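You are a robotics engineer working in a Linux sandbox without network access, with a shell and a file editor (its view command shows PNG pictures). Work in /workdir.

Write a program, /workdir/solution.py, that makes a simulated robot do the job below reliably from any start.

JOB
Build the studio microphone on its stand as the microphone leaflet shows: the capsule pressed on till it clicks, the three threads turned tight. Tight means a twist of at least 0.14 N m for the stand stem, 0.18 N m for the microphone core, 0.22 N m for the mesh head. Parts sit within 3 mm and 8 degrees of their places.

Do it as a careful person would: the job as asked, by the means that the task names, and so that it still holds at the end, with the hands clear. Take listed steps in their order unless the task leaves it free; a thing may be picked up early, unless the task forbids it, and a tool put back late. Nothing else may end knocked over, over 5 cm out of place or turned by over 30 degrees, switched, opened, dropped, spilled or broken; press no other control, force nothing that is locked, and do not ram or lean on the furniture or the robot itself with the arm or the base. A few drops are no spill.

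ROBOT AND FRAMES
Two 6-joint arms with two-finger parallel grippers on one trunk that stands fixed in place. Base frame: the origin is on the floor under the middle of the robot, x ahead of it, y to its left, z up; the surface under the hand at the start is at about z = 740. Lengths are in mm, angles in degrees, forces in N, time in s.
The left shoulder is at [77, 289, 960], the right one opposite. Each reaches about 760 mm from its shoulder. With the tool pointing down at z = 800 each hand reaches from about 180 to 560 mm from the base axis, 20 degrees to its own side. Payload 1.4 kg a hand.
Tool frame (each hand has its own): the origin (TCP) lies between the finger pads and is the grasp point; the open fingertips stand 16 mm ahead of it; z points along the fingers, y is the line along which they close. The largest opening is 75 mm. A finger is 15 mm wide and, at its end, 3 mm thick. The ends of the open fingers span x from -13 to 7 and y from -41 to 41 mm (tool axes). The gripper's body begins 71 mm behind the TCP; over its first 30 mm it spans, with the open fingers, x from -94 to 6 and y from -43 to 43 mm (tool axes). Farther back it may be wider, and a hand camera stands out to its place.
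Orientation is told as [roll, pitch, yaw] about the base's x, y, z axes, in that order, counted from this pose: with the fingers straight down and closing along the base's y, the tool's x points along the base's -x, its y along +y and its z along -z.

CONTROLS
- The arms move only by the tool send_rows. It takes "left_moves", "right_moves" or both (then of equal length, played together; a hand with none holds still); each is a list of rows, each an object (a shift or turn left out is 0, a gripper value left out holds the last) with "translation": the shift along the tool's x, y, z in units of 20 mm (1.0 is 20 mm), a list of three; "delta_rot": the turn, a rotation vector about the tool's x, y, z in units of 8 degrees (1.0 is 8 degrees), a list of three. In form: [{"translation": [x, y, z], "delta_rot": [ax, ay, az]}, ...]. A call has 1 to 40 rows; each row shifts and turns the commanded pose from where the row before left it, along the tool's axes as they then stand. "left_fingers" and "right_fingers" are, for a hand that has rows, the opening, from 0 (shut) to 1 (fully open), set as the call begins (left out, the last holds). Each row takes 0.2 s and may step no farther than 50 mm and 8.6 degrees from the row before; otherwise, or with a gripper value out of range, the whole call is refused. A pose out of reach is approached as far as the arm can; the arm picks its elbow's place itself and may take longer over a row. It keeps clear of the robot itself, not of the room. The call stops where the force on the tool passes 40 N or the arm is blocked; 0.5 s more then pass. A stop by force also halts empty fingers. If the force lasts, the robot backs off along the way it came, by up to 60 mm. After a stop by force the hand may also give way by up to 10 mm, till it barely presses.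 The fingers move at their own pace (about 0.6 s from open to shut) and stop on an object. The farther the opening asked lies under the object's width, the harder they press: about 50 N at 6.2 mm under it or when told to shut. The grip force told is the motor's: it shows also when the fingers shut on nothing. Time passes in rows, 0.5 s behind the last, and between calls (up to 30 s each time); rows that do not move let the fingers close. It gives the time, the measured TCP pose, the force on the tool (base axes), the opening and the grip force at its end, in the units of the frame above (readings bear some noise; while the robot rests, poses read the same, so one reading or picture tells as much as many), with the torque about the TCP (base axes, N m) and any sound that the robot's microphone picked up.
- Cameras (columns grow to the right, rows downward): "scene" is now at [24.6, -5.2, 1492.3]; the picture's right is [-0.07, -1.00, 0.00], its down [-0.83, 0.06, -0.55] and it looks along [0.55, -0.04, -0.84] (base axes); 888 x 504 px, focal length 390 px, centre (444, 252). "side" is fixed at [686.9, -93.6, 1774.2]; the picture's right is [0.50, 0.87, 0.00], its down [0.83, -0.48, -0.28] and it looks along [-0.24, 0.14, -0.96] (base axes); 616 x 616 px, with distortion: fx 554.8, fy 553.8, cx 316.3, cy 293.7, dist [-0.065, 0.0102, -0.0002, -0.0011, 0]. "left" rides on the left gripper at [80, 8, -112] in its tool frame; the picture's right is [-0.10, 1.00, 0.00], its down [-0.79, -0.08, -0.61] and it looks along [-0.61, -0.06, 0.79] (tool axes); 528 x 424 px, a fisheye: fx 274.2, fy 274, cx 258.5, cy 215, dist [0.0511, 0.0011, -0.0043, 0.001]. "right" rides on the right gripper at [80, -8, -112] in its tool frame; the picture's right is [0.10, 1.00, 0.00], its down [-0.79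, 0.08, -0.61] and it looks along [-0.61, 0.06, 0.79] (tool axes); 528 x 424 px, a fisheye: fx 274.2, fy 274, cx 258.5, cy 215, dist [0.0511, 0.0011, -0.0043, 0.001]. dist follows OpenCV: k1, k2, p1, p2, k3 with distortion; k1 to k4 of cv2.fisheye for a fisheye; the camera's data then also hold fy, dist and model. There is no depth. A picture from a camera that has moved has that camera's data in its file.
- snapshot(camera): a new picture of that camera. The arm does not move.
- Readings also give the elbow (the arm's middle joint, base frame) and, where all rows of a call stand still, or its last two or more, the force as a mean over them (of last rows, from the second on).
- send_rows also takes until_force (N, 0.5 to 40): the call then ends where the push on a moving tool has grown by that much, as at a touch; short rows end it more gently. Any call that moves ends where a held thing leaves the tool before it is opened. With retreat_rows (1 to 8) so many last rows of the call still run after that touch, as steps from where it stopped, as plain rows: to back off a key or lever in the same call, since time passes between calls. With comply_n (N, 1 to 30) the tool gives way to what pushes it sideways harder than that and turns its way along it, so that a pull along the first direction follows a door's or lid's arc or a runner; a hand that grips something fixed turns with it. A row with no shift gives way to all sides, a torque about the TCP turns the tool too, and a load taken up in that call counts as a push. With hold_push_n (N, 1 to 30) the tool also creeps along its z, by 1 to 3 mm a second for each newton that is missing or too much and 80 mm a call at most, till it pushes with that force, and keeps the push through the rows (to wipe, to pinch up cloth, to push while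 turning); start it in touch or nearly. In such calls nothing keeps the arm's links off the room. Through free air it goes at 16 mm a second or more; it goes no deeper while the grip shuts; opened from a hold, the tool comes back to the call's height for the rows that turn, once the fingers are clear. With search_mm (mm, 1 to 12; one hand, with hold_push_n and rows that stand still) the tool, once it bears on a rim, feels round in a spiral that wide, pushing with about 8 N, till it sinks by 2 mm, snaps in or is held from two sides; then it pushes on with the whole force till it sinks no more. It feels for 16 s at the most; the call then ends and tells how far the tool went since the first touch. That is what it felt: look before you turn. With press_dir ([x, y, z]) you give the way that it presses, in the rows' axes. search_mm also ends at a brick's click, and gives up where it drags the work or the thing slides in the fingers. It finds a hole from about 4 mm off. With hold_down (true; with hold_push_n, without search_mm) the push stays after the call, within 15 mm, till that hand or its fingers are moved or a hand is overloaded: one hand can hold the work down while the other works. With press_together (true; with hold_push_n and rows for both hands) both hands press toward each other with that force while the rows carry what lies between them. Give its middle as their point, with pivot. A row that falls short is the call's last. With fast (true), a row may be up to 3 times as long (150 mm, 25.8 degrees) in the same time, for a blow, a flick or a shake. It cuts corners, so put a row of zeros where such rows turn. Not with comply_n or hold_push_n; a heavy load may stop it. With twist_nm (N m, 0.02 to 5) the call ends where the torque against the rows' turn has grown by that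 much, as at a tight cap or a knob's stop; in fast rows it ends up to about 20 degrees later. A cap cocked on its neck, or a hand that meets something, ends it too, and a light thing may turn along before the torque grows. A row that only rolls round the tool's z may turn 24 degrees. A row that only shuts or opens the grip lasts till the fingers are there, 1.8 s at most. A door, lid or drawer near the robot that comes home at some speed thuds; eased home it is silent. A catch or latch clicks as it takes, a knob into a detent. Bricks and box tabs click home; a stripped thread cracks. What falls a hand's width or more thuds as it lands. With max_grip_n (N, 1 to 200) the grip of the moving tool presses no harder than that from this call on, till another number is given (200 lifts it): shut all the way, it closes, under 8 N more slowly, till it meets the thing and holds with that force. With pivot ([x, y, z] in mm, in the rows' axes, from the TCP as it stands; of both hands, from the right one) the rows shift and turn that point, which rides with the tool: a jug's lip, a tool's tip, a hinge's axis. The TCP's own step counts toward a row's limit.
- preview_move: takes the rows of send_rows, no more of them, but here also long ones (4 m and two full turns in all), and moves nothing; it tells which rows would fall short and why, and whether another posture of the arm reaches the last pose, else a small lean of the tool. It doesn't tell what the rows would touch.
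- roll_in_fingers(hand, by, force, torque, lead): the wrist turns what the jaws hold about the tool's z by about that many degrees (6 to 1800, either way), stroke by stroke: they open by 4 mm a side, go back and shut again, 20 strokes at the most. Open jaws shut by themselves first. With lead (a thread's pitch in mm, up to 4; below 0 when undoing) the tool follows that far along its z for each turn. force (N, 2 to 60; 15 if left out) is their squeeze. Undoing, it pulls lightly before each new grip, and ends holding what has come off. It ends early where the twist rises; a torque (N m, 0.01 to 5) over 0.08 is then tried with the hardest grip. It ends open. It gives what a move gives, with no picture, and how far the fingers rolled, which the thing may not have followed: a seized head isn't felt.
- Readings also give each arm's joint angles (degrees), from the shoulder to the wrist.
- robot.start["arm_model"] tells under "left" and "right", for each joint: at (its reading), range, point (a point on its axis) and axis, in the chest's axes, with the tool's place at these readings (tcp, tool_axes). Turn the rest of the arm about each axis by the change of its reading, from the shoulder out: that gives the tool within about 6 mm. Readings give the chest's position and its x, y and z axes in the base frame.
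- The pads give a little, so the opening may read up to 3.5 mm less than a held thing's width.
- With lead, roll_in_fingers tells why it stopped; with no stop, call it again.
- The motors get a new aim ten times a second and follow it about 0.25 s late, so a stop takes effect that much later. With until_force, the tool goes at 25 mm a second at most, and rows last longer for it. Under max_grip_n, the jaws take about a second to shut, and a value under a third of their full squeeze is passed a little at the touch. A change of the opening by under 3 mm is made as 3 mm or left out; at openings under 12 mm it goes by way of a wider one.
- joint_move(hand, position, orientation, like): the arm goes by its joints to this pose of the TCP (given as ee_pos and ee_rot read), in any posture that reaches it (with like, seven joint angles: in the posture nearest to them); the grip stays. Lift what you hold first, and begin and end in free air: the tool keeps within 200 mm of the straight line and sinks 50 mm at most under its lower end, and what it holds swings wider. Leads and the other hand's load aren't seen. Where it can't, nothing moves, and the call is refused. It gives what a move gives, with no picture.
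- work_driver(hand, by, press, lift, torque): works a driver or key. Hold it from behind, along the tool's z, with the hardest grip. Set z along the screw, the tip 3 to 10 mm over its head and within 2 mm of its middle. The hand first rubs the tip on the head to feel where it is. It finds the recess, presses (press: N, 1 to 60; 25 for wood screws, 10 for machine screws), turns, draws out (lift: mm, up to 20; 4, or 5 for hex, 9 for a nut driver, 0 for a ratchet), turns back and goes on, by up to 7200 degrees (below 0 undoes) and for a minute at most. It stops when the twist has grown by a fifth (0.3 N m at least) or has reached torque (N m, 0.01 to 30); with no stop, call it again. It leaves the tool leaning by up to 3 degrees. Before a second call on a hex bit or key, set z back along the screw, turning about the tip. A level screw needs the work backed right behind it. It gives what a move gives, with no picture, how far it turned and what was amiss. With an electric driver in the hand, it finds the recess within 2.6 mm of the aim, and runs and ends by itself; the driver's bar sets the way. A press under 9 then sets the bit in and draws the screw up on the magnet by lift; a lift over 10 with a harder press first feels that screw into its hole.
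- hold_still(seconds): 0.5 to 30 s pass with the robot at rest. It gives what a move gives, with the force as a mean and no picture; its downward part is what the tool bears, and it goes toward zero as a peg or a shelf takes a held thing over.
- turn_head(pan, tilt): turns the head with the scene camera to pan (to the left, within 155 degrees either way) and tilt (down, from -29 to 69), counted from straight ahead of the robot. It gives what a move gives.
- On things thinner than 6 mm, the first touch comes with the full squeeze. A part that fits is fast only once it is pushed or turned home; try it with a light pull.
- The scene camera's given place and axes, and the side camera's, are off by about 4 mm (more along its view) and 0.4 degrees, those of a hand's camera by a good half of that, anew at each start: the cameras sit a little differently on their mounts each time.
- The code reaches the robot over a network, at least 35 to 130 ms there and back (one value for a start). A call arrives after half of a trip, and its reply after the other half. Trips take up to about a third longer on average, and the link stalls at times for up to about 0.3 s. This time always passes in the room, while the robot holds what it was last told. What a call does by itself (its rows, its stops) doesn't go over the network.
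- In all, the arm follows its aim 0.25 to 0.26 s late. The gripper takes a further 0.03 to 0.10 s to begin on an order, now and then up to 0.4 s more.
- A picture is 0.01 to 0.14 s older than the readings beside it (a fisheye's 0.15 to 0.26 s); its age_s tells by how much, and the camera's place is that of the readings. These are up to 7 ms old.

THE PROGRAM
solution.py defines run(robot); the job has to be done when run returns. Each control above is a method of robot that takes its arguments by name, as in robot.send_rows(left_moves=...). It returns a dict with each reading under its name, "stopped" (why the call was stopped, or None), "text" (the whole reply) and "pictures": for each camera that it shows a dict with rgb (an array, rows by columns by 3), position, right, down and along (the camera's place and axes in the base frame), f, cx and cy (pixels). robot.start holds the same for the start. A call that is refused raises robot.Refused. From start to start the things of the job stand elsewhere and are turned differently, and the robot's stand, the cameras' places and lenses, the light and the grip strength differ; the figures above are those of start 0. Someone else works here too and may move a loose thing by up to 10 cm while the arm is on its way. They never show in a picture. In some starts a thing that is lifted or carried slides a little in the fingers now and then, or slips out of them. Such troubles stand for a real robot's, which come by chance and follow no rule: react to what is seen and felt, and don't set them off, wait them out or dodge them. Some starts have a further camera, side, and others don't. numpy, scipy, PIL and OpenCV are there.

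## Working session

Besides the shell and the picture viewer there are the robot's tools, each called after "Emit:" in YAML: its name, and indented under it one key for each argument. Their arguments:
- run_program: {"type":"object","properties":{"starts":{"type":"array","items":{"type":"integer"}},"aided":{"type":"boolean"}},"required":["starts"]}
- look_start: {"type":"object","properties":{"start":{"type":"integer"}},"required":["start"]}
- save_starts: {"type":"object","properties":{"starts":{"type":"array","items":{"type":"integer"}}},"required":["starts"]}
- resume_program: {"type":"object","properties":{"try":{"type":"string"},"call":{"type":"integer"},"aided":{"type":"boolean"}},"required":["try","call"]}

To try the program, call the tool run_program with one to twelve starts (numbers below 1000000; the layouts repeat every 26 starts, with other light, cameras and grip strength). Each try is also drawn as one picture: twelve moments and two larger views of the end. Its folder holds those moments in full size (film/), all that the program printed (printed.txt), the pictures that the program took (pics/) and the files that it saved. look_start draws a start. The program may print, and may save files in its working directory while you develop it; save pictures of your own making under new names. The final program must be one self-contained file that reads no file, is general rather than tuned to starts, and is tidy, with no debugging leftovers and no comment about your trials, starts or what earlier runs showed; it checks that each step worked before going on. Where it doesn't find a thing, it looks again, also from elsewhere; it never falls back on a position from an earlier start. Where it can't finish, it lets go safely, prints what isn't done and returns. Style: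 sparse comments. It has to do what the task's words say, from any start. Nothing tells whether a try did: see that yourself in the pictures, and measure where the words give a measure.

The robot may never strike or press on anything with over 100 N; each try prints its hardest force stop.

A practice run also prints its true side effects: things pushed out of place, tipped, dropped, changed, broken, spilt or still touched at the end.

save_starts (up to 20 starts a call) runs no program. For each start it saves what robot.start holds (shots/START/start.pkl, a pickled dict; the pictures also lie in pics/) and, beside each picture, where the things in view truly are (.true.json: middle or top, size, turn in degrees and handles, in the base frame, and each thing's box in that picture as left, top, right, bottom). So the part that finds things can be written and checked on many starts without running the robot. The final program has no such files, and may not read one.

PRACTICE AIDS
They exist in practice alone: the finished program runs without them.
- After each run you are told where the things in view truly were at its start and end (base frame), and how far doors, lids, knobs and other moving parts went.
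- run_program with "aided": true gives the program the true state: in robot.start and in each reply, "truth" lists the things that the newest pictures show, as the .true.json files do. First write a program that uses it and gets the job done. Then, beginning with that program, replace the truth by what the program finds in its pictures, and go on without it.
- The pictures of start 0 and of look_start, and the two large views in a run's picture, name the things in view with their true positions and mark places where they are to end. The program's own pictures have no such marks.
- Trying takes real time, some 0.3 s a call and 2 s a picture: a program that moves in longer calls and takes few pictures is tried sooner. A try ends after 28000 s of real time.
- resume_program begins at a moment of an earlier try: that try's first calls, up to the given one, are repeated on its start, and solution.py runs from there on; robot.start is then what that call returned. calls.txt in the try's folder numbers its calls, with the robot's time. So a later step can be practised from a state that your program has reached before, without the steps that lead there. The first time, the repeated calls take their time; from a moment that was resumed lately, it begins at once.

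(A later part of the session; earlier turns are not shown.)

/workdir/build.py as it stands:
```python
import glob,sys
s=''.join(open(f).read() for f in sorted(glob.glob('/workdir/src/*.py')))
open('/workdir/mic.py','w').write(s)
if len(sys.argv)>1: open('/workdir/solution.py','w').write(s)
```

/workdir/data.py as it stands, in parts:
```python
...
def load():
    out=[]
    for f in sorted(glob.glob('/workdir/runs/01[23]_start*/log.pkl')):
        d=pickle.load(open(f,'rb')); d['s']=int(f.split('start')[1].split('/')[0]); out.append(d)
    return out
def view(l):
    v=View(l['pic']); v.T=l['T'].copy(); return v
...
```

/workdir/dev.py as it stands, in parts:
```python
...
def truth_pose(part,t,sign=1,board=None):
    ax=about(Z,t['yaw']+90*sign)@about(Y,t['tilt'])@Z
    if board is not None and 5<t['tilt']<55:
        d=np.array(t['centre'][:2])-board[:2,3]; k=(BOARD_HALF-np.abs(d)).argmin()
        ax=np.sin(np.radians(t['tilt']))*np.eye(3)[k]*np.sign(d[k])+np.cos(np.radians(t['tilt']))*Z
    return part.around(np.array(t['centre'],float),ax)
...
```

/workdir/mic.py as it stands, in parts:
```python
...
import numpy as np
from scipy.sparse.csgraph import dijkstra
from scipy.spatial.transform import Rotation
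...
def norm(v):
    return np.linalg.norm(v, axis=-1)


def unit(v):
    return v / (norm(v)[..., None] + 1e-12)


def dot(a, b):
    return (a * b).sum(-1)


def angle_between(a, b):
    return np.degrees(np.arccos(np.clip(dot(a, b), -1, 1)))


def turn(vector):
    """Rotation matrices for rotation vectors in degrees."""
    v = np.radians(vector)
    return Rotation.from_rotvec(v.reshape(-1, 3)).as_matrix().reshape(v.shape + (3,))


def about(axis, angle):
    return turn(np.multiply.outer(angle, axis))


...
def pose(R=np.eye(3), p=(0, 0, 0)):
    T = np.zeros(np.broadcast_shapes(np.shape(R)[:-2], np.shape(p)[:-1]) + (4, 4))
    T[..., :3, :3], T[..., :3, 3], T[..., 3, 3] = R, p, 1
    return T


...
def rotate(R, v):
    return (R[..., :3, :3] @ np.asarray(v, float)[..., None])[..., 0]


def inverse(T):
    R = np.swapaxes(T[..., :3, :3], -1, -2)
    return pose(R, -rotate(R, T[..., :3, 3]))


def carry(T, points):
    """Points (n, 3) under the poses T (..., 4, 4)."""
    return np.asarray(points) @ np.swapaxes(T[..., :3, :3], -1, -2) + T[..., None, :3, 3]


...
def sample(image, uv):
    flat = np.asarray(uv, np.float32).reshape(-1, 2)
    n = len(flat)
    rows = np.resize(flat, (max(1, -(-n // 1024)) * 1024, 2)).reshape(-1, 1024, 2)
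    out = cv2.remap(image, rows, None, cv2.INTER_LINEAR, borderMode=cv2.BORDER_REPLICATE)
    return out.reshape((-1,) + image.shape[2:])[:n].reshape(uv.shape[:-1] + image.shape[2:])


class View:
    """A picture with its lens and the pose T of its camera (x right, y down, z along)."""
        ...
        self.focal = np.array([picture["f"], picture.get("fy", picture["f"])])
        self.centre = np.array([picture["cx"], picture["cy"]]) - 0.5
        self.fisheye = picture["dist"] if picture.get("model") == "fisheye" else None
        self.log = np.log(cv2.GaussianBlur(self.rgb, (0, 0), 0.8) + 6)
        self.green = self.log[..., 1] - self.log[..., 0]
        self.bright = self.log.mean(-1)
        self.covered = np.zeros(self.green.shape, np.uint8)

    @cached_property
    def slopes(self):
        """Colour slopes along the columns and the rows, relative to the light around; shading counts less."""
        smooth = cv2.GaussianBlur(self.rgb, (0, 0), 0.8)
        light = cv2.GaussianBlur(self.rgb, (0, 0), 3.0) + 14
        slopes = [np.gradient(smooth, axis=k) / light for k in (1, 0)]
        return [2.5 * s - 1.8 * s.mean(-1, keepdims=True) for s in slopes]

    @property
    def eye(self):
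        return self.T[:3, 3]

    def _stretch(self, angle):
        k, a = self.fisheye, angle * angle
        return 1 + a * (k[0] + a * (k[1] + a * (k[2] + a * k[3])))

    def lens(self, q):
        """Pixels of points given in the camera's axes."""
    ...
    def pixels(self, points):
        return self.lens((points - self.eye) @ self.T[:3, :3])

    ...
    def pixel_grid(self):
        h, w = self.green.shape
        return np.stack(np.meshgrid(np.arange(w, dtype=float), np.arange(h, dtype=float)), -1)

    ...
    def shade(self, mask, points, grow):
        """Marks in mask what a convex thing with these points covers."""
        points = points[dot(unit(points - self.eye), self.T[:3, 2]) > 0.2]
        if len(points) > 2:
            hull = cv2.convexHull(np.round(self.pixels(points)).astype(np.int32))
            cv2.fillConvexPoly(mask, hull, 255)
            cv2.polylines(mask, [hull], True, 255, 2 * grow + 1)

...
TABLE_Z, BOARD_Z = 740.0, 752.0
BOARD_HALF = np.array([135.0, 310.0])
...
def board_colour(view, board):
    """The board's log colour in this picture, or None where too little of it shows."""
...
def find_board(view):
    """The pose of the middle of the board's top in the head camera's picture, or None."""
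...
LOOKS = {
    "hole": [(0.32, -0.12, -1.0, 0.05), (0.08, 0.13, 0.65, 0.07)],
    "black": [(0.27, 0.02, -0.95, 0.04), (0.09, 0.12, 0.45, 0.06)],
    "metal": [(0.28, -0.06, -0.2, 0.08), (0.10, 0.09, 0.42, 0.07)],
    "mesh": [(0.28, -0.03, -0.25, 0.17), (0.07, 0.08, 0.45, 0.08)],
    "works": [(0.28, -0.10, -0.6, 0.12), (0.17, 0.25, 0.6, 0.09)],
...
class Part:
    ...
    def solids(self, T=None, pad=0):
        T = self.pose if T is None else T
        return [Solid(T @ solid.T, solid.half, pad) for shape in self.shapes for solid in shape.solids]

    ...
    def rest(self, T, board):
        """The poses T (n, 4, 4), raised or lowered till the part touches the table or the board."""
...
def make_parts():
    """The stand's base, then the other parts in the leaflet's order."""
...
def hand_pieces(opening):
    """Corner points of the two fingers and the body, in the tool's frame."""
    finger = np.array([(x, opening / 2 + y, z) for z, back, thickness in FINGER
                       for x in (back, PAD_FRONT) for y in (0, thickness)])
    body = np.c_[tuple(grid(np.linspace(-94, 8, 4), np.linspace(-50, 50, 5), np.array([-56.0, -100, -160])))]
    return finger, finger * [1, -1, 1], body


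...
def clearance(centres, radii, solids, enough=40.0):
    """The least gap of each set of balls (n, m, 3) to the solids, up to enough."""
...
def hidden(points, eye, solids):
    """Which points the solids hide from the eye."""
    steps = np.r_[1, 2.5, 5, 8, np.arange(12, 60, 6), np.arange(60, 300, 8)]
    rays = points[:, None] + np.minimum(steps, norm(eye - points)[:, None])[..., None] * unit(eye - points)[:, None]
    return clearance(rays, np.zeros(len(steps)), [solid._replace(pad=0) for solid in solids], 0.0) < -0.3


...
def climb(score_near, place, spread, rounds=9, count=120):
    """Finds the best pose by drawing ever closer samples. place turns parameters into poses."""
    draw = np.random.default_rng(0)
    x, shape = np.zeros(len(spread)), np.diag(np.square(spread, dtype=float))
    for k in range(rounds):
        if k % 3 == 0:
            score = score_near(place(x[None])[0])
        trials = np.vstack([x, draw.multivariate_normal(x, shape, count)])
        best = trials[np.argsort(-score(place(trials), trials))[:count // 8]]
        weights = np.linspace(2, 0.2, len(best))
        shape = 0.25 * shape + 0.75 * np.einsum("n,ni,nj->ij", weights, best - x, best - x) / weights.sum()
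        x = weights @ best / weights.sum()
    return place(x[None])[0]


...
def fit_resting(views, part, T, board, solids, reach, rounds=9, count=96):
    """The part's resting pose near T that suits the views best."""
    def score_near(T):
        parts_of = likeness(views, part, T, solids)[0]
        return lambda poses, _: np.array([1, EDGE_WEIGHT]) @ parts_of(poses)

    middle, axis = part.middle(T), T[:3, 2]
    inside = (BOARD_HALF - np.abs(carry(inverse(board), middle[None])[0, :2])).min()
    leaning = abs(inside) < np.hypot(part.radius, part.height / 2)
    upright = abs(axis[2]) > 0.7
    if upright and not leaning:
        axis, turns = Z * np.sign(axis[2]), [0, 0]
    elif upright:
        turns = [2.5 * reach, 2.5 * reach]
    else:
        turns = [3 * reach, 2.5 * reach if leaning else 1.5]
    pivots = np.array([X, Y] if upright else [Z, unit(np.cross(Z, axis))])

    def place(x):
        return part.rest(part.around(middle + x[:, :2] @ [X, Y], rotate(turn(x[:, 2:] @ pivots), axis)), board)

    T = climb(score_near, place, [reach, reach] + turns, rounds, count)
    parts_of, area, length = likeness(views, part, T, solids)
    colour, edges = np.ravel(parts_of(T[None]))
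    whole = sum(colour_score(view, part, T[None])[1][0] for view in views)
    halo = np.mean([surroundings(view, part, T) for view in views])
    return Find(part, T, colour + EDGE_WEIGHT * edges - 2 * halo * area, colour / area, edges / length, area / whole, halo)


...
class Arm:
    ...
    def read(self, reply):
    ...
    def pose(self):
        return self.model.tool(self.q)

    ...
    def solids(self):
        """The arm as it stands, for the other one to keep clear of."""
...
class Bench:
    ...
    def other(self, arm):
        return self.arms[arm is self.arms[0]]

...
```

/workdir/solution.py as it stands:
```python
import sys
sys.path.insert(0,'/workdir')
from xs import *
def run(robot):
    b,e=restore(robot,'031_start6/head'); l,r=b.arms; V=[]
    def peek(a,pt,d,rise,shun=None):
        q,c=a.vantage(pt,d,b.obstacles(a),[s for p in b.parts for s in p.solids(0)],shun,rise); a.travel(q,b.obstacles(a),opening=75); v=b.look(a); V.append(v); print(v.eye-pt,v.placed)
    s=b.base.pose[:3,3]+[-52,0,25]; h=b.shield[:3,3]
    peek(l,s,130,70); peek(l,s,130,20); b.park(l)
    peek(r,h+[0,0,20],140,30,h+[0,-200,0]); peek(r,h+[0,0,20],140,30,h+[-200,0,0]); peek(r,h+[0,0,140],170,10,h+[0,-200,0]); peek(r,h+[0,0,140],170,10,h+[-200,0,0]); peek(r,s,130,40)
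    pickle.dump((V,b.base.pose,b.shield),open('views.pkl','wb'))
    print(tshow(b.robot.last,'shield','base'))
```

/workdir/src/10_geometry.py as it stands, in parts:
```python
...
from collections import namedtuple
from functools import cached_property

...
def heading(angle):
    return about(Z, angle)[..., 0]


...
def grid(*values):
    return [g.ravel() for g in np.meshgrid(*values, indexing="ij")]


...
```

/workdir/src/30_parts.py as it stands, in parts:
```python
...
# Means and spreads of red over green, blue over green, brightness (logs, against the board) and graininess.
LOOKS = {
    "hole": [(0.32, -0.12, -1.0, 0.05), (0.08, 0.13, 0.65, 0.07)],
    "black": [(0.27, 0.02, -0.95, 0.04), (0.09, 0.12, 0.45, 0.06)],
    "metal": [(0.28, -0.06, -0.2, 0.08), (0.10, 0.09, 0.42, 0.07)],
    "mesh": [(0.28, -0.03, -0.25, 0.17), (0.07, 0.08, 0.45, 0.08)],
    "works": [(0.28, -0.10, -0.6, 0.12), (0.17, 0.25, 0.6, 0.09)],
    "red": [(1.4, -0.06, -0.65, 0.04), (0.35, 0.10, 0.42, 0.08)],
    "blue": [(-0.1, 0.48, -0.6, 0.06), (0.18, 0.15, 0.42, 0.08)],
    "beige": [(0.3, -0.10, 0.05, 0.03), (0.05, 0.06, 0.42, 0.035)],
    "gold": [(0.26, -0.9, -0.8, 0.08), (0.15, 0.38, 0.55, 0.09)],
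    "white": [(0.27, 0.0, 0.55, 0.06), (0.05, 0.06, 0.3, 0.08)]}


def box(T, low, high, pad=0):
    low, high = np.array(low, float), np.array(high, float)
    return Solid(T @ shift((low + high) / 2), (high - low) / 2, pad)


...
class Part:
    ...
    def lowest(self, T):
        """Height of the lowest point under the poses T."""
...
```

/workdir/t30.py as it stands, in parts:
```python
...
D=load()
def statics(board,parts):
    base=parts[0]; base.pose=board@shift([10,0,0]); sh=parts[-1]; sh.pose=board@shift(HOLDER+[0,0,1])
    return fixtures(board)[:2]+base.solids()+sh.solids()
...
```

View /workdir/pics/a.png

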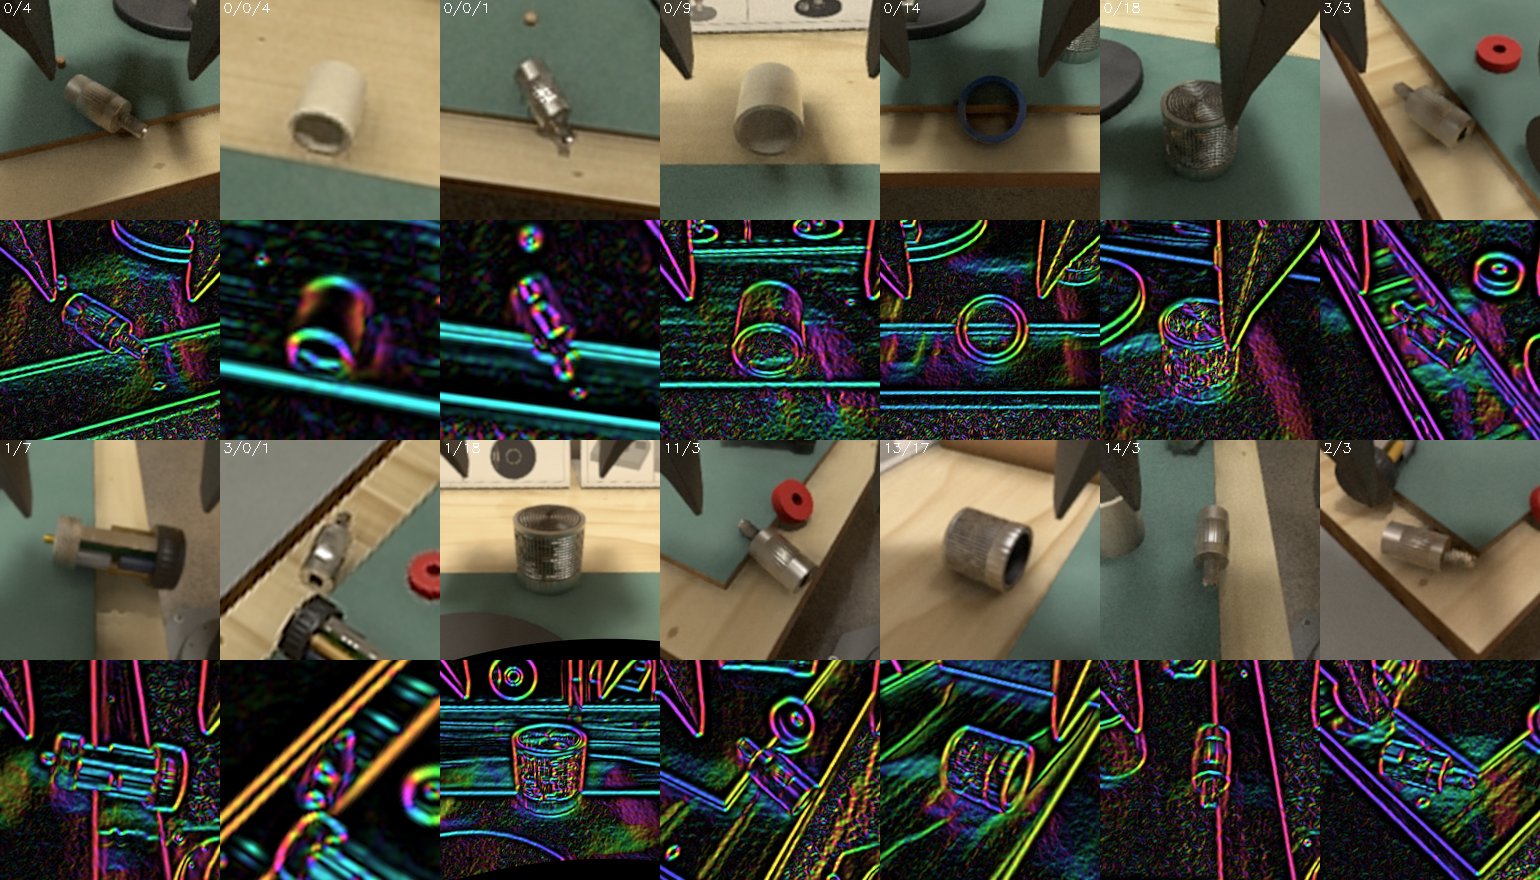

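```bash
cd /workdir; cp src/37_sight.py old/37_sight_v2.py; python3 - <<'EOF'
s=open('src/20_camera.py').read()
a=s.index('    @cached_property\n    def slopes'); b=s.index('    @property\n    def eye')
s=s[:a]+'''    @cached_property
    def edges(self):
        """How sharply an edge stands out at each pixel, as a vector at twice the angle of its slope."""
        image = cv2.GaussianBlur(np.log(self.rgb + 25), (0, 0), 0.9)
        gy, gx = np.gradient(image - 0.65 * image.mean(-1, keepdims=True), axis=(0, 1))
        xx, yy, xy = dot(gx, gx), dot(gy, gy), dot(gx, gy)
        around = cv2.GaussianBlur(xx + yy, (0, 0), 3.5) + 2.5 * np.median(xx + yy)
        return np.dstack([xx - yy, 2 * xy]) / (around + 0.3 * (xx + yy))[..., None]

'''+s[b:]
open('src/20_camera.py','w').write(s)
s=open('src/10_geometry.py').read()
s=s.replace("from scipy.sparse.csgraph","from scipy.ndimage import gaussian_filter\nfrom scipy.sparse.csgraph")
open('src/10_geometry.py','w').write(s)
EOF
cat > src/37_sight.py <<'EOF'


# ---------------------------------------------------------------- finding parts

# Where parts may lie, in the board's frame.
AREA_LOW, AREA_HIGH = np.array([-190.0, -340]), np.array([300.0, 600])
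PLAIN_EDGE, COLOUR_WEIGHT = 0.25, 0.015
Find = namedtuple("Find", "part pose score edges colour seen")


def hidden(points, eye, solids):
    """Which points the solids hide from the eye."""
    steps = np.r_[1, 2.5, 5, 8, np.arange(12, 60, 6), np.arange(60, 300, 8)]
    rays = points[:, None] + np.minimum(steps, norm(eye - points)[:, None])[..., None] * unit(eye - points)[:, None]
    return clearance(rays, np.zeros(len(steps)), [solid._replace(pad=0) for solid in solids], 0.0) < -0.3


def colours_of(view, white):
    """Each pixel's colour in the terms of LOOKS."""
    log = view.log - white
    raw = np.log(view.rgb.mean(-1) + 14)
    grain = cv2.medianBlur(cv2.GaussianBlur(np.abs(raw - cv2.medianBlur(raw, 5)), (0, 0), 1.2), 3)
    return np.dstack([log[..., 0] - log[..., 1], log[..., 2] - log[..., 1], log.mean(-1),
                      np.log(grain + 0.02) - np.log(np.median(grain) + 0.02)])


def weigh_looks(view, board, white):
    """Notes in the view, for each pixel and look, how much likelier its colour is with that look than on the ground."""
    colours, uv = colours_of(view, white), view.pixel_grid()
    width, count = np.array([0.035, 0.05, 0.2, 0.3]), np.array([64, 48, 18, 9])
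    cells = np.clip((colours - [-0.5, -1.5, -2.2, -0.6]) / width, 0, count - 1).astype(int)
    cells = np.ravel_multi_index(tuple(np.moveaxis(cells, -1, 0)), count)
    top, low = (carry(inverse(board), view.ground(uv, z))[..., :2] for z in (BOARD_Z, TABLE_Z))
    blur = 1 + norm(view.eye - board[:3, 3]) / view.focal[0]
    free, green = view.inside(uv, 1), (np.abs(top) < BOARD_HALF - blur).all(-1)
    rim = ~green & ((np.abs(top) < BOARD_HALF + blur).all(-1) | (np.abs(low) < BOARD_HALF + blur).all(-1))
    table = ~green & ~rim & ((low > AREA_LOW) & (low < AREA_HIGH)).all(-1)
    ground = np.zeros(cells.shape)
    for zone, reach in ((green, green | rim), (table, ~green), (rim, rim)):
        tally = np.bincount(cells[zone & free], minlength=count.prod()).reshape(count) / max(300, (zone & free).sum())
        ground = np.maximum(ground, reach * gaussian_filter(tally, 0.7, truncate=3).ravel()[cells] / width.prod())
    own = np.stack([(0.375 / np.array(spread) / (1 + ((colours - mean) / spread) ** 2 / 4) ** 2.5).prod(-1)
                    for mean, spread in LOOKS.values()], -1)
    odds = np.log(0.12 + 0.88 * own / (ground + 0.1 * own.max(-1) + 0.01)[..., None])
    view.odds = np.float32(odds * free[..., None])


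def edge_match(edges, uv, along):
    """How well the picture's edges run along these directions at the pixels uv."""
    x, y = np.moveaxis(unit(along), -1, 0)
    found = sample(edges, uv)
    return found[..., 0] * (y * y - x * x) - found[..., 1] * 2 * x * y


def colour_match(view, uv, looks):
    columns, rows = np.moveaxis(np.clip(uv + 0.5, 0, np.array(view.green.shape[::-1]) - 1).astype(int), -1, 0)
    return view.odds[rows, columns, looks]


def showing(part, eye, spacing):
    """Outline points, their pieces and lengths, then skin points, their looks and areas, that show to the eye."""
    points, pieces = part.outline(eye, spacing)
    free = ~hidden(points, eye, part.solids(pose()))
    skin, normals, looks = part.skin
    areas = dot(normals, unit(eye - skin))
    bare = (areas > 0) & ~hidden(skin, eye, part.solids(pose()))
    return ((points[free], pieces[free], norm(np.cross(pieces, unit(eye - points)))[free]),
            (skin[bare], looks[bare], areas[bare]))


class Likeness:
    """How well poses of a part near T suit a view."""

    def __init__(self, view, part, T, solids, focus=None):
        self.view = view
        spacing = max(1.5, 2.5 * norm(part.middle(T) - view.eye) / view.focal[0], part.radius / 10)
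        outline, skin = showing(part, carry(inverse(T), [view.eye])[0], spacing)
        whole = outline[2].sum()
        (self.points, pieces, self.lengths), (self.skin, self.looks, self.areas) = (
            [values[view.inside(view.pixels(world), 3) & ~hidden(world, view.eye, solids)] for values in group]
            for group in (outline, skin) for world in [carry(T, group[0])])
        self.seen, world = self.lengths.sum() / whole, carry(T, self.points)
        self.along = view.pixels(world + 0.1 * rotate(T, pieces)) - view.pixels(world)
        if focus is not None:
            self.lengths = self.lengths / (1 + (norm(world - focus) / 40) ** 2)

    def edges(self, poses):
        return edge_match(self.view.edges, self.view.pixels(carry(poses, self.points)), self.along) @ self.lengths

    def colour(self, poses):
        return colour_match(self.view, self.view.pixels(carry(poses, self.skin)), self.looks) @ self.areas

    def __call__(self, poses):
        return self.edges(poses) - PLAIN_EDGE * self.lengths.sum() + COLOUR_WEIGHT * self.colour(poses)


def climb(score_near, place, spread, rounds=9, count=120):
    """Finds the best pose by drawing ever closer samples. place turns parameters into poses."""
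    draw = np.random.default_rng(0)
    x, shape = np.zeros(len(spread)), np.diag(np.square(spread, dtype=float))
    for k in range(rounds):
        if k % 3 == 0:
            score = score_near(place(x[None])[0])
        trials = np.vstack([x, draw.multivariate_normal(x, shape, count)])
        best = trials[np.argsort(-score(place(trials), trials))[:count // 8]]
        weights = np.linspace(1, 0.1, len(best)) ** 2
        shape = 0.25 * shape + 0.75 * np.einsum("n,ni,nj->ij", weights, best - x, best - x) / weights.sum()
        x = weights @ best / weights.sum()
    return place(x[None])[0]


def judge(views, part, T, solids):
    terms = [Likeness(view, part, T, solids) for view in views]
    score, edges, colour, length, area = np.sum(
        [[term(T), term.edges(T), term.colour(T), term.lengths.sum(), term.areas.sum()] for term in terms], 0)
    return Find(part, T, score, edges / (length + 1), colour / (area + 1), max(term.seen for term in terms))


def fit_resting(views, part, T, board, solids, reach, rounds=9, count=96):
    """The part's resting pose near T that suits the views best."""
    def score_near(T):
        terms = [Likeness(view, part, T, solids) for view in views]
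        return lambda poses, _: sum(term(poses) for term in terms)

    middle, axis = part.middle(T), T[:3, 2]
    inside = (BOARD_HALF - np.abs(carry(inverse(board), middle[None])[0, :2])).min()
    leaning = abs(inside) < np.hypot(part.radius, part.height / 2)
    upright = abs(axis[2]) > 0.6
    if upright and not leaning:
        axis, turns = Z * np.sign(axis[2]), [0, 0]
    elif upright:
        turns = [2.5 * reach, 2.5 * reach]
    else:
        turns = [2 * reach, 2.5 * reach if leaning else 1.5]
    pivots = np.array([X, Y] if upright else [Z, unit(np.cross(Z, axis))])

    def place(x):
        return part.rest(part.around(middle + x[:, :2] @ [X, Y], rotate(turn(x[:, 2:] @ pivots), axis)), board)

    return judge(views, part, climb(score_near, place, [reach, reach] + turns, rounds, count), solids)
EOF
python3 build.py; cat > t34.py <<'EOF'
# precise poses from truth, all views
from t30 import *
import mic
def views_of(d):
    V=[]; white={}
    for l in d['log']:
        if l['cam']=='scene': v=View(l['pic']); find_board(v)
        else:
            v=view(l)
            for piece in hand_pieces(l['opening']): v.shade(v.covered,carry(l['tool'],piece),2)
        w=board_colour(v,d['board']); w=white[l['cam']]=white.get(l['cam']) if w is None else w; v.white=w
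        v.odds=np.zeros(v.green.shape+(len(LOOKS),),np.float32); V.append(v)
    return V
def gt(i):
    d=D[i]; V=views_of(d); parts=make_parts(); board=d['board']; S=statics(board,parts); out={}
    for p in parts[1:-1]:
        cs=[tuple(l['truth'][NAMES[p.name]]['centre']) for l in d['log']]
        for c in set(cs):
            J=[j for j in range(len(cs)) if cs[j]==c]; t=d['log'][J[0]]['truth'][NAMES[p.name]]; cc=np.array(c)+d['off']
            K=sorted([j for j in J if V[j].inside(V[j].pixels(cc[None]),12)[0] and dot(unit(cc-V[j].eye),V[j].T[:3,2])>.3],key=lambda j:norm(cc-V[j].eye))[:5]
            if not K: continue
            t=dict(t,centre=cc)
            C=[truth_pose(p,t,1,board)] if t['tilt']<55 else [p.around(cc,about(Z,a)@about(Y,t['tilt'])@Z) for a in range(0,360,12)]
            vs=[V[j] for j in K]
            if len(C)>1: C=sorted(C,key=lambda T:-judge(vs[:3],p,T,S).score)[:5]
            f=max([fit_resting(vs,p,T,board,S,1.5,6,64) for T in C],key=lambda f:f.score); f=fit_resting(vs,p,f.pose,board,S,.7)
            e=p.middle(f.pose)-cc; tl=angle_between(f.pose[:3,2],Z)
            if norm(e)>2 or abs(tl-t['tilt'])>4 or f.edges<.6: print(d['s'],p.name,len(K),e,'tilt %.0f/%d'%(tl,t['tilt']),'edges %.2f'%f.edges)
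            for j in J: out[i,j,p.name]=f.pose
    return out
if __name__=='__main__':
    G={}
    with mp.Pool(2) as P:
        for o in P.map(gt,range(len(D)),1): G.update(o)
    pickle.dump(G,open('gt.pkl','wb'))
EOF
time python3 t34.py
```

```text
3 stand stem 5 [0.7 0.7 0.1] tilt 91/90 edges 0.59
11 capsule 1 [-1.5  1.3 -0.2] tilt 0/0 edges 0.04
14 mesh head 5 [ 2.7 -3.2 -0.5] tilt 0/0 edges 0.50
18 stand stem 5 [-2.3 -0.3  0.2] tilt 91/90 edges 0.82
18 microphone core 5 [-2.1 -1.4  0.2] tilt 93/94 edges 0.66
18 trim ring 3 [3.1 0.2 0.5] tilt 0/0 edges 1.00
18 trim ring 3 [ 2.6 -2.   0.5] tilt 0/0 edges 0.78
18 capsule 5 [ 2.6 -0.1 -0.2] tilt 0/0 edges 1.03
18 mesh head 5 [1.6 1.9 0.3] tilt 2/0 edges 0.69
20 stand stem 5 [-3.2 -0.1  0.4] tilt 64/64 edges 0.64
20 trim ring 5 [ 1.9 -1.3  1.2] tilt 2/0 edges 1.01
20 mesh head 5 [ 2.1  1.1 -0. ] tilt 21/20 edges 0.83
4 microphone core 5 [-1.2  1.7  0.1] tilt 104/104 edges 0.88
5 stand stem 5 [-0.3  1.   0.8] tilt 88/90 edges 0.55
5 rubber damper 5 [3.6 2.5 0.2] tilt 1/0 edges 1.08
5 microphone core 5 [-1.7 -0.5  0.5] tilt 95/94 edges 0.58
5 sleeve 5 [ 2.9 -1.7  1. ] tilt 90/90 edges 0.81
5 trim ring 5 [-3.   0.3  0.5] tilt 0/0 edges 0.93
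0 microphone core 5 [2.3 1.  0.6] tilt 92/94 edges 0.52
0 mesh head 1 [ 0.4  2.1 -0.5] tilt 0/0 edges 0.00
1 microphone core 5 [-0.8 -0.1  1.4] tilt 80/79 edges 0.59
13 microphone core 5 [-2.   1.   0.6] tilt 92/94 edges 0.63
13 sleeve 5 [-2.1 -0.5  0.3] tilt 1/0 edges 0.84
13 trim ring 5 [2.  0.  0.5] tilt 0/0 edges 0.94
13 mesh head 5 [1.2 1.6 1. ] tilt 89/90 edges 0.89
2 stand stem 5 [-1.3  0.   0.4] tilt 92/90 edges 0.43
2 microphone core 5 [-1.5 -0.1 -0. ] tilt 91/90 edges 0.60
2 trim ring 5 [ 1.5 -1.1  0.8] tilt 1/0 edges 0.98
2 mesh head 5 [ 2.   0.2 -0.5] tilt 0/0 edges 0.78
41 microphone core 5 [0.1 0.4 0.4] tilt 105/105 edges 0.57
41 microphone core 3 [ 0.1  2.4 -0.1] tilt 104/104 edges 0.59
real	0m55.725s
user	1m46.711s
sys	0m0.823s
```

```bash
cd /workdir; cat > t35.py <<'EOF'
from t34 import *
G=pickle.load(open('gt.pkl','rb'))
def col(i):
    d=D[i]; V=views_of(d); parts=make_parts(); S=statics(d['board'],parts); out=[]
    for j,v in enumerate(V):
        C=colours_of(v,v.white); others={p.name:p.solids(G[i,j,p.name]) for p in parts[1:-1] if (i,j,p.name) in G}
        for p in parts[1:-1]:
            T=G.get((i,j,p.name))
            if T is None: continue
            dist=norm(p.middle(T)-v.eye)
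            if dot(unit(p.middle(T)-v.eye),v.T[:3,2])<.4 or (j and dist>450): continue
            L=Likeness(v,p,T,S+sum([s for n,s in others.items() if n!=p.name],[]))
            if L.seen<.8 or L.edges(T)/L.lengths.sum()<.3: continue
            f=sample(C.astype(np.float32),v.pixels(carry(T,L.skin)))
            out.append(np.c_[f,L.looks,L.areas/L.areas.sum(),0*L.looks+(j==0),0*L.looks+parts.index(p)])
    return np.vstack(out)
if __name__=='__main__':
    with mp.Pool(2) as P: A=np.vstack(P.map(col,range(len(D)),1))
    np.save('cols.npy',A)
    np.set_printoptions(precision=2)
    def wq(x,w,q):
        o=np.argsort(x); c=np.cumsum(w[o])/w.sum(); return np.interp(q,c,x[o])
    for k,n in enumerate(LOOKS):
      for pi in np.unique(A[A[:,4]==k,7]):
        s=''
        for h in(0,1):
            B=A[(A[:,4]==k)&(A[:,6]==h)&(A[:,7]==pi)]
            if len(B)<10: continue
            Q=np.array([wq(B[:,c],B[:,5],[.19,.5,.81]) for c in range(4)])
            s+=' | %s %s'%(Q[:,1],(Q[:,2]-Q[:,0])/2)
        print(n,int(pi),s)
EOF
time python3 t35.py
```

```text
hole 1  | [ 0.3  -0.19 -1.58  1.53] [0.14 0.13 0.47 0.53]
hole 3  | [ 0.25  0.04 -2.32  1.03] [0.08 0.08 0.55 0.45] | [ 0.19  0.02 -1.27  1.66] [0.04 0.08 0.36 0.49]
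hole 4  | [ 0.35 -0.16 -0.85  0.17] [0.04 0.08 0.36 0.27] | [ 0.33 -0.15 -0.49  1.1 ] [0.03 0.05 0.32 0.69]
hole 7  | [ 0.31  0.01 -2.34  0.64] [0.05 0.09 0.56 0.21] | [ 0.3  -0.01 -1.85  1.65] [0.06 0.13 0.42 0.4 ]
black 3  | [ 0.31 -0.04 -1.3   0.56] [0.07 0.11 0.37 0.34] | [ 0.26 -0.   -0.92  1.5 ] [0.1  0.09 0.34 0.39]
metal 1  | [ 0.3  -0.07 -0.27  0.4 ] [0.07 0.08 0.33 0.42] | [ 0.32 -0.06 -0.1   1.69] [0.07 0.09 0.23 0.44]
metal 3  | [ 0.28 -0.07 -0.44  0.3 ] [0.11 0.06 0.29 0.29] | [ 0.28 -0.06 -0.29  1.21] [0.08 0.04 0.26 0.42]
metal 7  | [ 0.25 -0.06 -0.42  0.46] [0.16 0.07 0.4  0.37] | [ 0.25 -0.03 -0.12  1.33] [0.15 0.08 0.29 0.53]
mesh 7  | [ 0.29 -0.02 -0.3   0.93] [0.06 0.07 0.34 0.5 ] | [ 0.29 -0.01 -0.14  1.5 ] [0.04 0.05 0.21 0.37]
works 3  | [ 0.28 -0.08 -0.72  0.57] [0.14 0.22 0.67 0.53] | [ 0.26 -0.01 -0.19  1.67] [0.1  0.15 0.42 0.57]
red 2  | [ 1.47 -0.06 -0.69  0.19] [0.21 0.07 0.46 0.38] | [ 1.31 -0.02 -0.34  1.03] [0.26 0.07 0.18 0.6 ]
blue 5  | [-0.12  0.5  -0.71  0.28] [0.15 0.14 0.38 0.34] | [-0.07  0.37 -0.35  1.52] [0.2  0.16 0.2  0.51]
beige 4  | [ 0.31 -0.11 -0.03 -0.03] [0.04 0.05 0.36 0.27] | [ 0.3  -0.08  0.16  0.39] [0.03 0.03 0.35 0.82]
gold 3  | [ 0.35 -0.56 -0.45  1.36] [0.08 0.29 0.47 0.61] | [ 0.29 -0.24 -0.15  1.69] [0.06 0.18 0.29 0.55]
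gold 6  | [ 0.25 -0.86 -0.84  0.31] [0.13 0.54 0.47 0.32] | [ 0.23 -0.33 -0.39  1.27] [0.12 0.37 0.48 0.42]
white 6  | [ 0.29 -0.    0.56 -0.06] [0.04 0.06 0.37 0.36] | [0.27 0.02 0.75 1.26] [0.02 0.05 0.18 0.37]
real	0m13.090s
user	0m23.025s
sys	0m0.696s
```

```bash
cd /workdir; python3 - <<'EOF'
s=open('src/30_parts.py').read()
a=s.index('LOOKS = {'); b=s.index('def box(')
s=s[:a]+'''LOOKS = {
    "hole": [(0.32, -0.10, -1.2, 0.7), (0.07, 0.12, 0.7, 0.7)],
    "black": [(0.29, -0.02, -1.2, 0.8), (0.08, 0.11, 0.4, 0.55)],
    "metal": [(0.29, -0.06, -0.27, 0.7), (0.08, 0.08, 0.35, 0.65)],
    "mesh": [(0.29, -0.02, -0.27, 1.15), (0.06, 0.06, 0.33, 0.5)],
    "works": [(0.28, -0.06, -0.6, 0.9), (0.14, 0.2, 0.6, 0.7)],
    "red": [(1.42, -0.05, -0.6, 0.4), (0.25, 0.08, 0.42, 0.6)],
    "blue": [(-0.11, 0.46, -0.6, 0.6), (0.16, 0.15, 0.38, 0.7)],
    "beige": [(0.31, -0.10, 0.03, 0.05), (0.04, 0.05, 0.36, 0.4)],
    "gold": [(0.26, -0.75, -0.7, 0.6), (0.13, 0.45, 0.5, 0.6)],
    "white": [(0.28, 0.0, 0.6, 0.3), (0.04, 0.06, 0.35, 0.7)]}


'''+s[b:]
open('src/30_parts.py','w').write(s)
s=open('src/10_geometry.py').read()
s=s.replace("from functools import cached_property","from functools import cache, cached_property")
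open('src/10_geometry.py','w').write(s)
EOF
cat >> src/37_sight.py <<'EOF'


@cache
def sketches(part):
    """Evenly spread samples of what shows of a round part, and their weight, for each 10 degrees off its axis."""
    def thin(group, count):
        sums = np.cumsum(group[2])
        keep = np.searchsorted(sums, (np.arange(count) + 0.5) / count * sums[-1])
        return group[0][keep] - part.height / 2 * Z, group[1][keep], np.array(sums[-1] / count)

    views = [showing(part, 300 * about(Y, angle)[:, 2] + part.height / 2 * Z, 1.5) for angle in np.arange(0.1, 181, 10)]
    return [np.array(values) for values in zip(*[thin(outline, 40) + thin(skin, 16) for outline, skin in views])]


def rough_scores(view, edges, part, middles, axes):
    """A quick likeness for many places of a round part's middle, each with its axis."""
    sight = unit(view.eye - middles)
    aside = unit(np.cross(axes, sight) + 1e-6)
    frames = np.stack([np.cross(aside, axes), aside, axes], 1)
    uv = view.pixels(middles)
    spans = np.float32(view.pixels(middles[:, None] + frames) - uv[:, None])
    uv, rows = np.float32(uv[:, None]), np.round(angle_between(axes, sight) / 10).astype(int)
    points, pieces, length, skin, looks, area = (values[rows] for values in sketches(part))
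    lines = edge_match(edges, uv + np.float32(points) @ spans, np.float32(pieces) @ spans)
    colours = colour_match(view, uv + np.float32(skin) @ spans, looks)
    return (1.6 * lines - PLAIN_EDGE).sum(1) * length + COLOUR_WEIGHT * colours.sum(1) * area


def propose(view, part, board, solids, count):
    """Rough poses at which the view suits the part."""
    x, y = grid(*[np.arange(a, b, 4) for a, b in zip(AREA_LOW, AREA_HIGH)])
    inside = (BOARD_HALF - np.abs(np.c_[x, y])).min(1)
    size = np.hypot(part.radius, part.height / 2)
    floor = carry(board, np.c_[x, y, (TABLE_Z - BOARD_Z) * np.clip(0.5 - inside / size, 0, 1)])
    centres = floor + min(part.radius, part.height / 2) * Z
    scale = view.focal[0] / norm(centres - view.eye)
    at = np.flatnonzero(view.inside(view.pixels(centres)) & (scale > 0.5 * scale.max()))
    at = at[clearance(centres[at, None], np.zeros(1), solids) > 2]
    if not len(at):
        return []
    own = view.odds[..., np.unique(part.skin[2])].max(-1) + 2 * np.minimum(norm(view.edges), 1)
    out = np.vstack([np.zeros(3), heading(np.arange(0, 360, 45.0)) * 0.8 * part.radius])
    merit = sample(cv2.GaussianBlur(own, (0, 0), 1.5), view.pixels(centres[at, None] + out)).mean(1)
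    at = at[np.argsort(-merit)[:1500]]
    ways = heading(np.arange(0, 180 if part.either_way else 360, 10.0 if size > 40 else 15.0))
    leaning = unit(Z + np.vstack([k * heading(np.arange(0, 360, 90.0)) for k in (0.3, 0.6, 0.9)]) @ board[:3, :3].T)
    axes = np.vstack([Z, -Z, ways if part.height > part.radius else Z, leaning if part.height < 50 else Z])
    lifts = -part.lowest(part.around(np.zeros(3), axes)) * np.where(np.abs(axes[:, 2] - 0.5) < 0.49, 0, 1)
    i, k = grid(at, np.arange(len(axes)))
    i, k = (values[(lifts[k] > 0) | (np.abs(inside[i]) < size)] for values in (i, k))
    middles = floor[i] + np.outer(np.where(lifts[k] > 0, lifts[k], part.height / 2 + 2), Z)
    edges = cv2.GaussianBlur(view.edges, (0, 0), max(0.3, 1.3 * np.median(scale[at])))
    scores, found = rough_scores(view, edges, part, middles, axes[k]), []
    while len(found) < count and scores.max() > 0:
        middle, axis = middles[scores.argmax()], axes[k[scores.argmax()]]
        near = norm(middles - middle) < 0.5 * size + 4
        scores[near] *= np.where(axes[k[near]] @ axis > 0.85, 0, 0.85)
        along = part.around(middle + np.outer(np.arange(-16, 17, 2), unit(view.eye - middle)), axis)
        found.append(along[np.abs(part.rest(along, board) - along)[:, 2, 3].argmin()])
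    return found


def overlap(a, b):
    core = a.part.middle(a.pose) + 0.75 * (carry(a.pose, a.part.hull) - a.part.middle(a.pose))
    return clearance(core[None], np.zeros(1), b.part.solids(b.pose))[0] < -1


def candidates(view, part, board, solids):
    starts = propose(view, part, board, solids, 10 if part.height > part.radius else 4)
    if part.pose is not None and view.inside(view.pixels(part.middle()[None]))[0]:
        starts.append(part.pose)
    rough = sorted((fit_resting([view], part, T, board, solids, 2.5, 3, 96) for T in starts), key=lambda find: -find.score)
    return [fit_resting([view], part, find.pose, board, solids, 1.3, 6, 64) for find in rough[:4]]


def search(view, parts, board, solids):
    """Where the parts show in the view; each place goes to the part that explains it best."""
    chosen = []
    for find in sorted((find for part in parts for find in candidates(view, part, board, solids)), key=lambda find: -find.score):
        if not any(find.part is other.part or overlap(find, other) or overlap(other, find) for other in chosen):
            chosen.append(find)
    return chosen
EOF
python3 build.py; cat > t36.py <<'EOF'
from t34 import *
G=pickle.load(open('gt.pkl','rb'))
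def perr(p,T,g):
    a=angle_between(T[:3,2],g[:3,2]); return norm(p.middle(T)-p.middle(g)),(min(a,180-a) if p.either_way else a)
def cands(a):
    i,mode=a; d=D[i]; V=views_of(d); parts=make_parts(); board=d['board']; S=statics(board,parts); out=[]
    for j,v in enumerate(V):
        what=d['log'][j].get('what','head')
        if mode=='head' and j or mode=='survey' and what not in('survey','head'): continue
        t=time.time(); weigh_looks(v,board,v.white)
        for p in parts[1:-1]:
            if mode=='close' and what!=p.name: continue
            g=G.get((i,j,p.name)); C=candidates(v,p,board,S)
            r=dict(s=d['s'],i=i,j=j,what=what,name=p.name,eye=v.eye,C=[f[1:] for f in C],g=None)
            if g is not None:
                r['dist']=norm(p.middle(g)-v.eye); r['E']=[perr(p,f.pose,g) for f in C]
                f=fit_resting([v],p,g,board,S,.8,6,64) if dot(unit(p.middle(g)-v.eye),v.T[:3,2])>.3 else None
                r['g']=None if f is None else f[1:]; r['ge']=None if f is None else perr(p,f.pose,g)
            out.append(r)
        if out: out[-1]['t']=time.time()-t
    return out
fmt=lambda f:'sc %.0f e %.2f c %.2f seen %.2f'%tuple(f[1:5])
if __name__=='__main__':
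    mode=sys.argv[1]
    with mp.Pool(2) as P: R=sum(P.map(cands,[(i,mode) for i in range(len(D))],1),[])
    pickle.dump(R,open('det_%s.pkl'%mode,'wb')); n=bad=0
    for r in R:
        if r['g'] is None or r['g'][4]<.8 or (r['j'] and r['dist']>450): continue
        n+=1; k=np.argmax([f[1] for f in r['C']]) if r['C'] else None
        lim=(10,35) if r['j']==0 else (3,8) if r['dist']<260 else (6,20)
        if k is None or r['E'][k][0]>lim[0] or r['E'][k][1]>lim[1]:
            bad+=1; print('%d/%d'%(r['s'],r['j']),r['name'],'d%.0f'%r['dist'],'none' if k is None else '%.0fmm %.0fdeg '%r['E'][k]+fmt(r['C'][k]),'| true %.0f %.0f'%r['ge'],fmt(r['g']))
    print(bad,'of',n,'time',np.mean([r['t'] for r in R if 't' in r]))
EOF
time python3 t36.py head; time python3 t36.py close
```

```text
0/0 stand stem d797 466mm 171deg sc 96 e 0.68 c 0.06 seen 1.00 | true 3 2 sc 6 e 0.27 c 0.12 seen 1.00
0/0 microphone core d1028 615mm 115deg sc 230 e 0.88 c -1.27 seen 1.00 | true 1 2 sc 156 e 0.59 c 0.31 seen 1.00
3/0 stand stem d961 552mm 101deg sc 76 e 0.60 c -0.20 seen 1.00 | true 2 1 sc 28 e 0.42 c -0.45 seen 1.00
3/0 microphone core d879 258mm 91deg sc 138 e 0.63 c -1.08 seen 1.00 | true 3 4 sc 82 e 0.50 c -0.64 seen 1.00
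3/0 sleeve d821 337mm 89deg sc 315 e 1.27 c -0.99 seen 1.00 | true 3 2 sc 222 e 0.89 c -0.10 seen 1.00
1/0 stand stem d844 161mm 95deg sc 82 e 0.60 c 0.03 seen 1.00 | true 2 1 sc 64 e 0.53 c 0.13 seen 1.00
11/0 stand stem d813 131mm 128deg sc 74 e 0.63 c -0.62 seen 1.00 | true 3 7 sc -3 e 0.30 c -0.84 seen 1.00
13/0 stand stem d897 568mm 168deg sc 55 e 0.86 c -1.15 seen 0.49 | true 1 4 sc 3 e 0.33 c -0.81 seen 1.00
13/0 microphone core d839 158mm 85deg sc 177 e 0.69 c -0.67 seen 1.00 | true 3 1 sc 105 e 0.55 c -0.64 seen 1.00
13/0 sleeve d782 538mm 88deg sc 280 e 1.18 c -0.91 seen 1.00 | true 4 1 sc 264 e 1.04 c -0.25 seen 1.00
13/0 mesh head d982 1mm 180deg sc 333 e 1.09 c -0.08 seen 1.00 | true 1 2 sc 325 e 1.04 c 0.34 seen 1.00
14/0 stand stem d821 173mm 22deg sc 68 e 0.66 c -1.42 seen 1.00 | true 2 3 sc 22 e 0.40 c -0.66 seen 1.00
14/0 microphone core d814 149mm 93deg sc 116 e 0.58 c -1.01 seen 1.00 | true 4 1 sc 86 e 0.52 c -0.57 seen 1.00
18/0 stand stem d904 119mm 73deg sc 60 e 0.54 c -0.31 seen 1.00 | true 3 4 sc 22 e 0.34 c 0.09 seen 1.00
18/0 microphone core d849 83mm 91deg sc 173 e 0.69 c -0.83 seen 1.00 | true 5 2 sc 57 e 0.43 c -0.49 seen 1.00
2/0 stand stem d868 214mm 94deg sc 57 e 0.49 c 0.07 seen 1.00 | true 3 4 sc 52 e 0.50 c -0.18 seen 1.00
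2/0 microphone core d871 97mm 90deg sc 145 e 0.64 c -0.92 seen 1.00 | true 2 2 sc 48 e 0.40 c -0.40 seen 1.00
20/0 stand stem d857 336mm 161deg sc 86 e 0.68 c -0.58 seen 1.00 | true 3 3 sc 44 e 0.42 c 0.34 seen 1.00
20/0 microphone core d813 192mm 86deg sc 153 e 0.62 c -0.55 seen 1.00 | true 4 3 sc 81 e 0.48 c -0.30 seen 1.00
20/0 mesh head d997 401mm 8deg sc 242 e 0.87 c -0.41 seen 1.00 | true 2 2 sc 214 e 0.74 c 0.57 seen 1.00
21/0 stand stem d874 117mm 125deg sc 93 e 0.65 c -0.02 seen 1.00 | true 3 3 sc 16 e 0.34 c -0.21 seen 1.00
21/0 microphone core d819 225mm 93deg sc 145 e 0.61 c -0.76 seen 1.00 | true 4 2 sc 98 e 0.51 c -0.19 seen 1.00
4/0 stand stem d860 58mm 55deg sc 69 e 0.55 c -0.08 seen 1.00 | true 3 1 sc 60 e 0.57 c -0.49 seen 1.00
4/0 trim ring d809 434mm 35deg sc 235 e 1.02 c -1.94 seen 1.00 | true 6 17 sc 224 e 0.93 c 0.05 seen 1.00
4/0 mesh head d858 366mm 42deg sc 266 e 1.08 c -0.63 seen 1.00 | true 3 0 sc 251 e 0.81 c 0.44 seen 1.00
41/0 stand stem d881 477mm 145deg sc 80 e 0.56 c 0.70 seen 1.00 | true 3 4 sc 7 e 0.30 c -0.25 seen 1.00
41/0 microphone core d850 349mm 153deg sc 113 e 0.61 c -1.17 seen 1.00 | true 4 4 sc 119 e 0.53 c 0.06 seen 1.00
5/0 stand stem d817 204mm 75deg sc 80 e 0.72 c -1.29 seen 1.00 | true 4 1 sc 53 e 0.52 c -0.50 seen 1.00
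5/0 microphone core d893 247mm 159deg sc 93 e 0.89 c 0.03 seen 0.36 | true 2 1 sc 89 e 0.46 c -0.15 seen 1.00
29 of 91 time 4.625743645888108
0/8 microphone core d171 none | true 1 1 sc 120 e 0.64 c -0.52 seen 0.97
1/18 mesh head d173 1mm 179deg sc 181 e 0.78 c -0.45 seen 1.00 | true 2 2 sc 233 e 0.91 c -0.24 seen 1.00
13/6 rubber damper d170 11mm 27deg sc 34 e 0.57 c -1.80 seen 1.00 | true 5 6 sc 134 e 1.27 c -1.66 seen 1.00
14/4 stand stem d171 181mm 10deg sc 43 e 0.55 c -1.36 seen 1.00 | true 1 2 sc 133 e 1.09 c -1.08 seen 1.00
14/6 rubber damper d170 none | true 0 0 sc 168 e 1.35 c 0.09 seen 1.00
14/17 mesh head d235 none | true 2 0 sc 79 e 0.59 c -1.03 seen 1.00
18/14 trim ring d214 25mm 0deg sc 270 e 1.15 c 0.18 seen 1.00 | true 21 0 sc -20 e 0.22 c -1.35 seen 1.00
18/17 mesh head d234 36mm 41deg sc -16 e 0.28 c -1.02 seen 1.00 | true 1 2 sc 223 e 0.83 c 0.00 seen 1.00
18/18 mesh head d173 none | true 1 3 sc 118 e 0.71 c -1.01 seen 1.00
2/4 stand stem d171 24mm 178deg sc 90 e 0.72 c -0.85 seen 1.00 | true 4 3 sc 81 e 0.74 c -0.73 seen 1.00
2/17 mesh head d232 none | true 2 0 sc 197 e 0.88 c -0.23 seen 1.00
20/3 stand stem d226 151mm 97deg sc 34 e 0.54 c -1.82 seen 1.00 | true 2 5 sc 103 e 0.72 c -0.04 seen 1.00
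20/4 stand stem d170 1mm 33deg sc 90 e 0.75 c 0.10 seen 1.00 | true 1 3 sc 133 e 0.87 c -0.09 seen 1.00
20/18 mesh head d173 5mm 8deg sc 122 e 0.83 c -0.86 seen 1.00 | true 0 0 sc 121 e 0.76 c -1.11 seen 1.00
21/3 stand stem d229 19mm 177deg sc 68 e 0.59 c -0.31 seen 1.00 | true 1 3 sc 112 e 0.78 c -0.28 seen 1.00
4/3 stand stem d232 20mm 178deg sc 102 e 0.71 c -0.05 seen 1.00 | true 2 3 sc 92 e 0.74 c 0.29 seen 1.00
4/5 rubber damper d227 2mm 16deg sc 192 e 1.33 c -0.36 seen 1.00 | true 1 2 sc 161 e 1.45 c -0.30 seen 1.00
4/7 microphone core d229 17mm 15deg sc 1 e 0.34 c -0.81 seen 1.00 | true 1 0 sc 198 e 0.82 c -0.58 seen 1.00
41/8 microphone core d169 6mm 8deg sc 30 e 0.43 c -0.84 seen 1.00 | true 0 2 sc 126 e 0.74 c -0.72 seen 0.99
41/10 sleeve d168 none | true 0 0 sc 271 e 1.16 c -0.67 seen 1.00
5/6 sleeve d173 none | true 1 0 sc 180 e 0.96 c -1.27 seen 1.00
5/12 microphone core d168 none | true 1 2 sc 148 e 0.63 c -0.81 seen 1.00
22 of 172 time 0.7153327684292848
real	0m34.156s
user	1m0.065s
sys	0m2.472s

real	1m20.428s
user	2m24.296s
sys	0m3.502s
```

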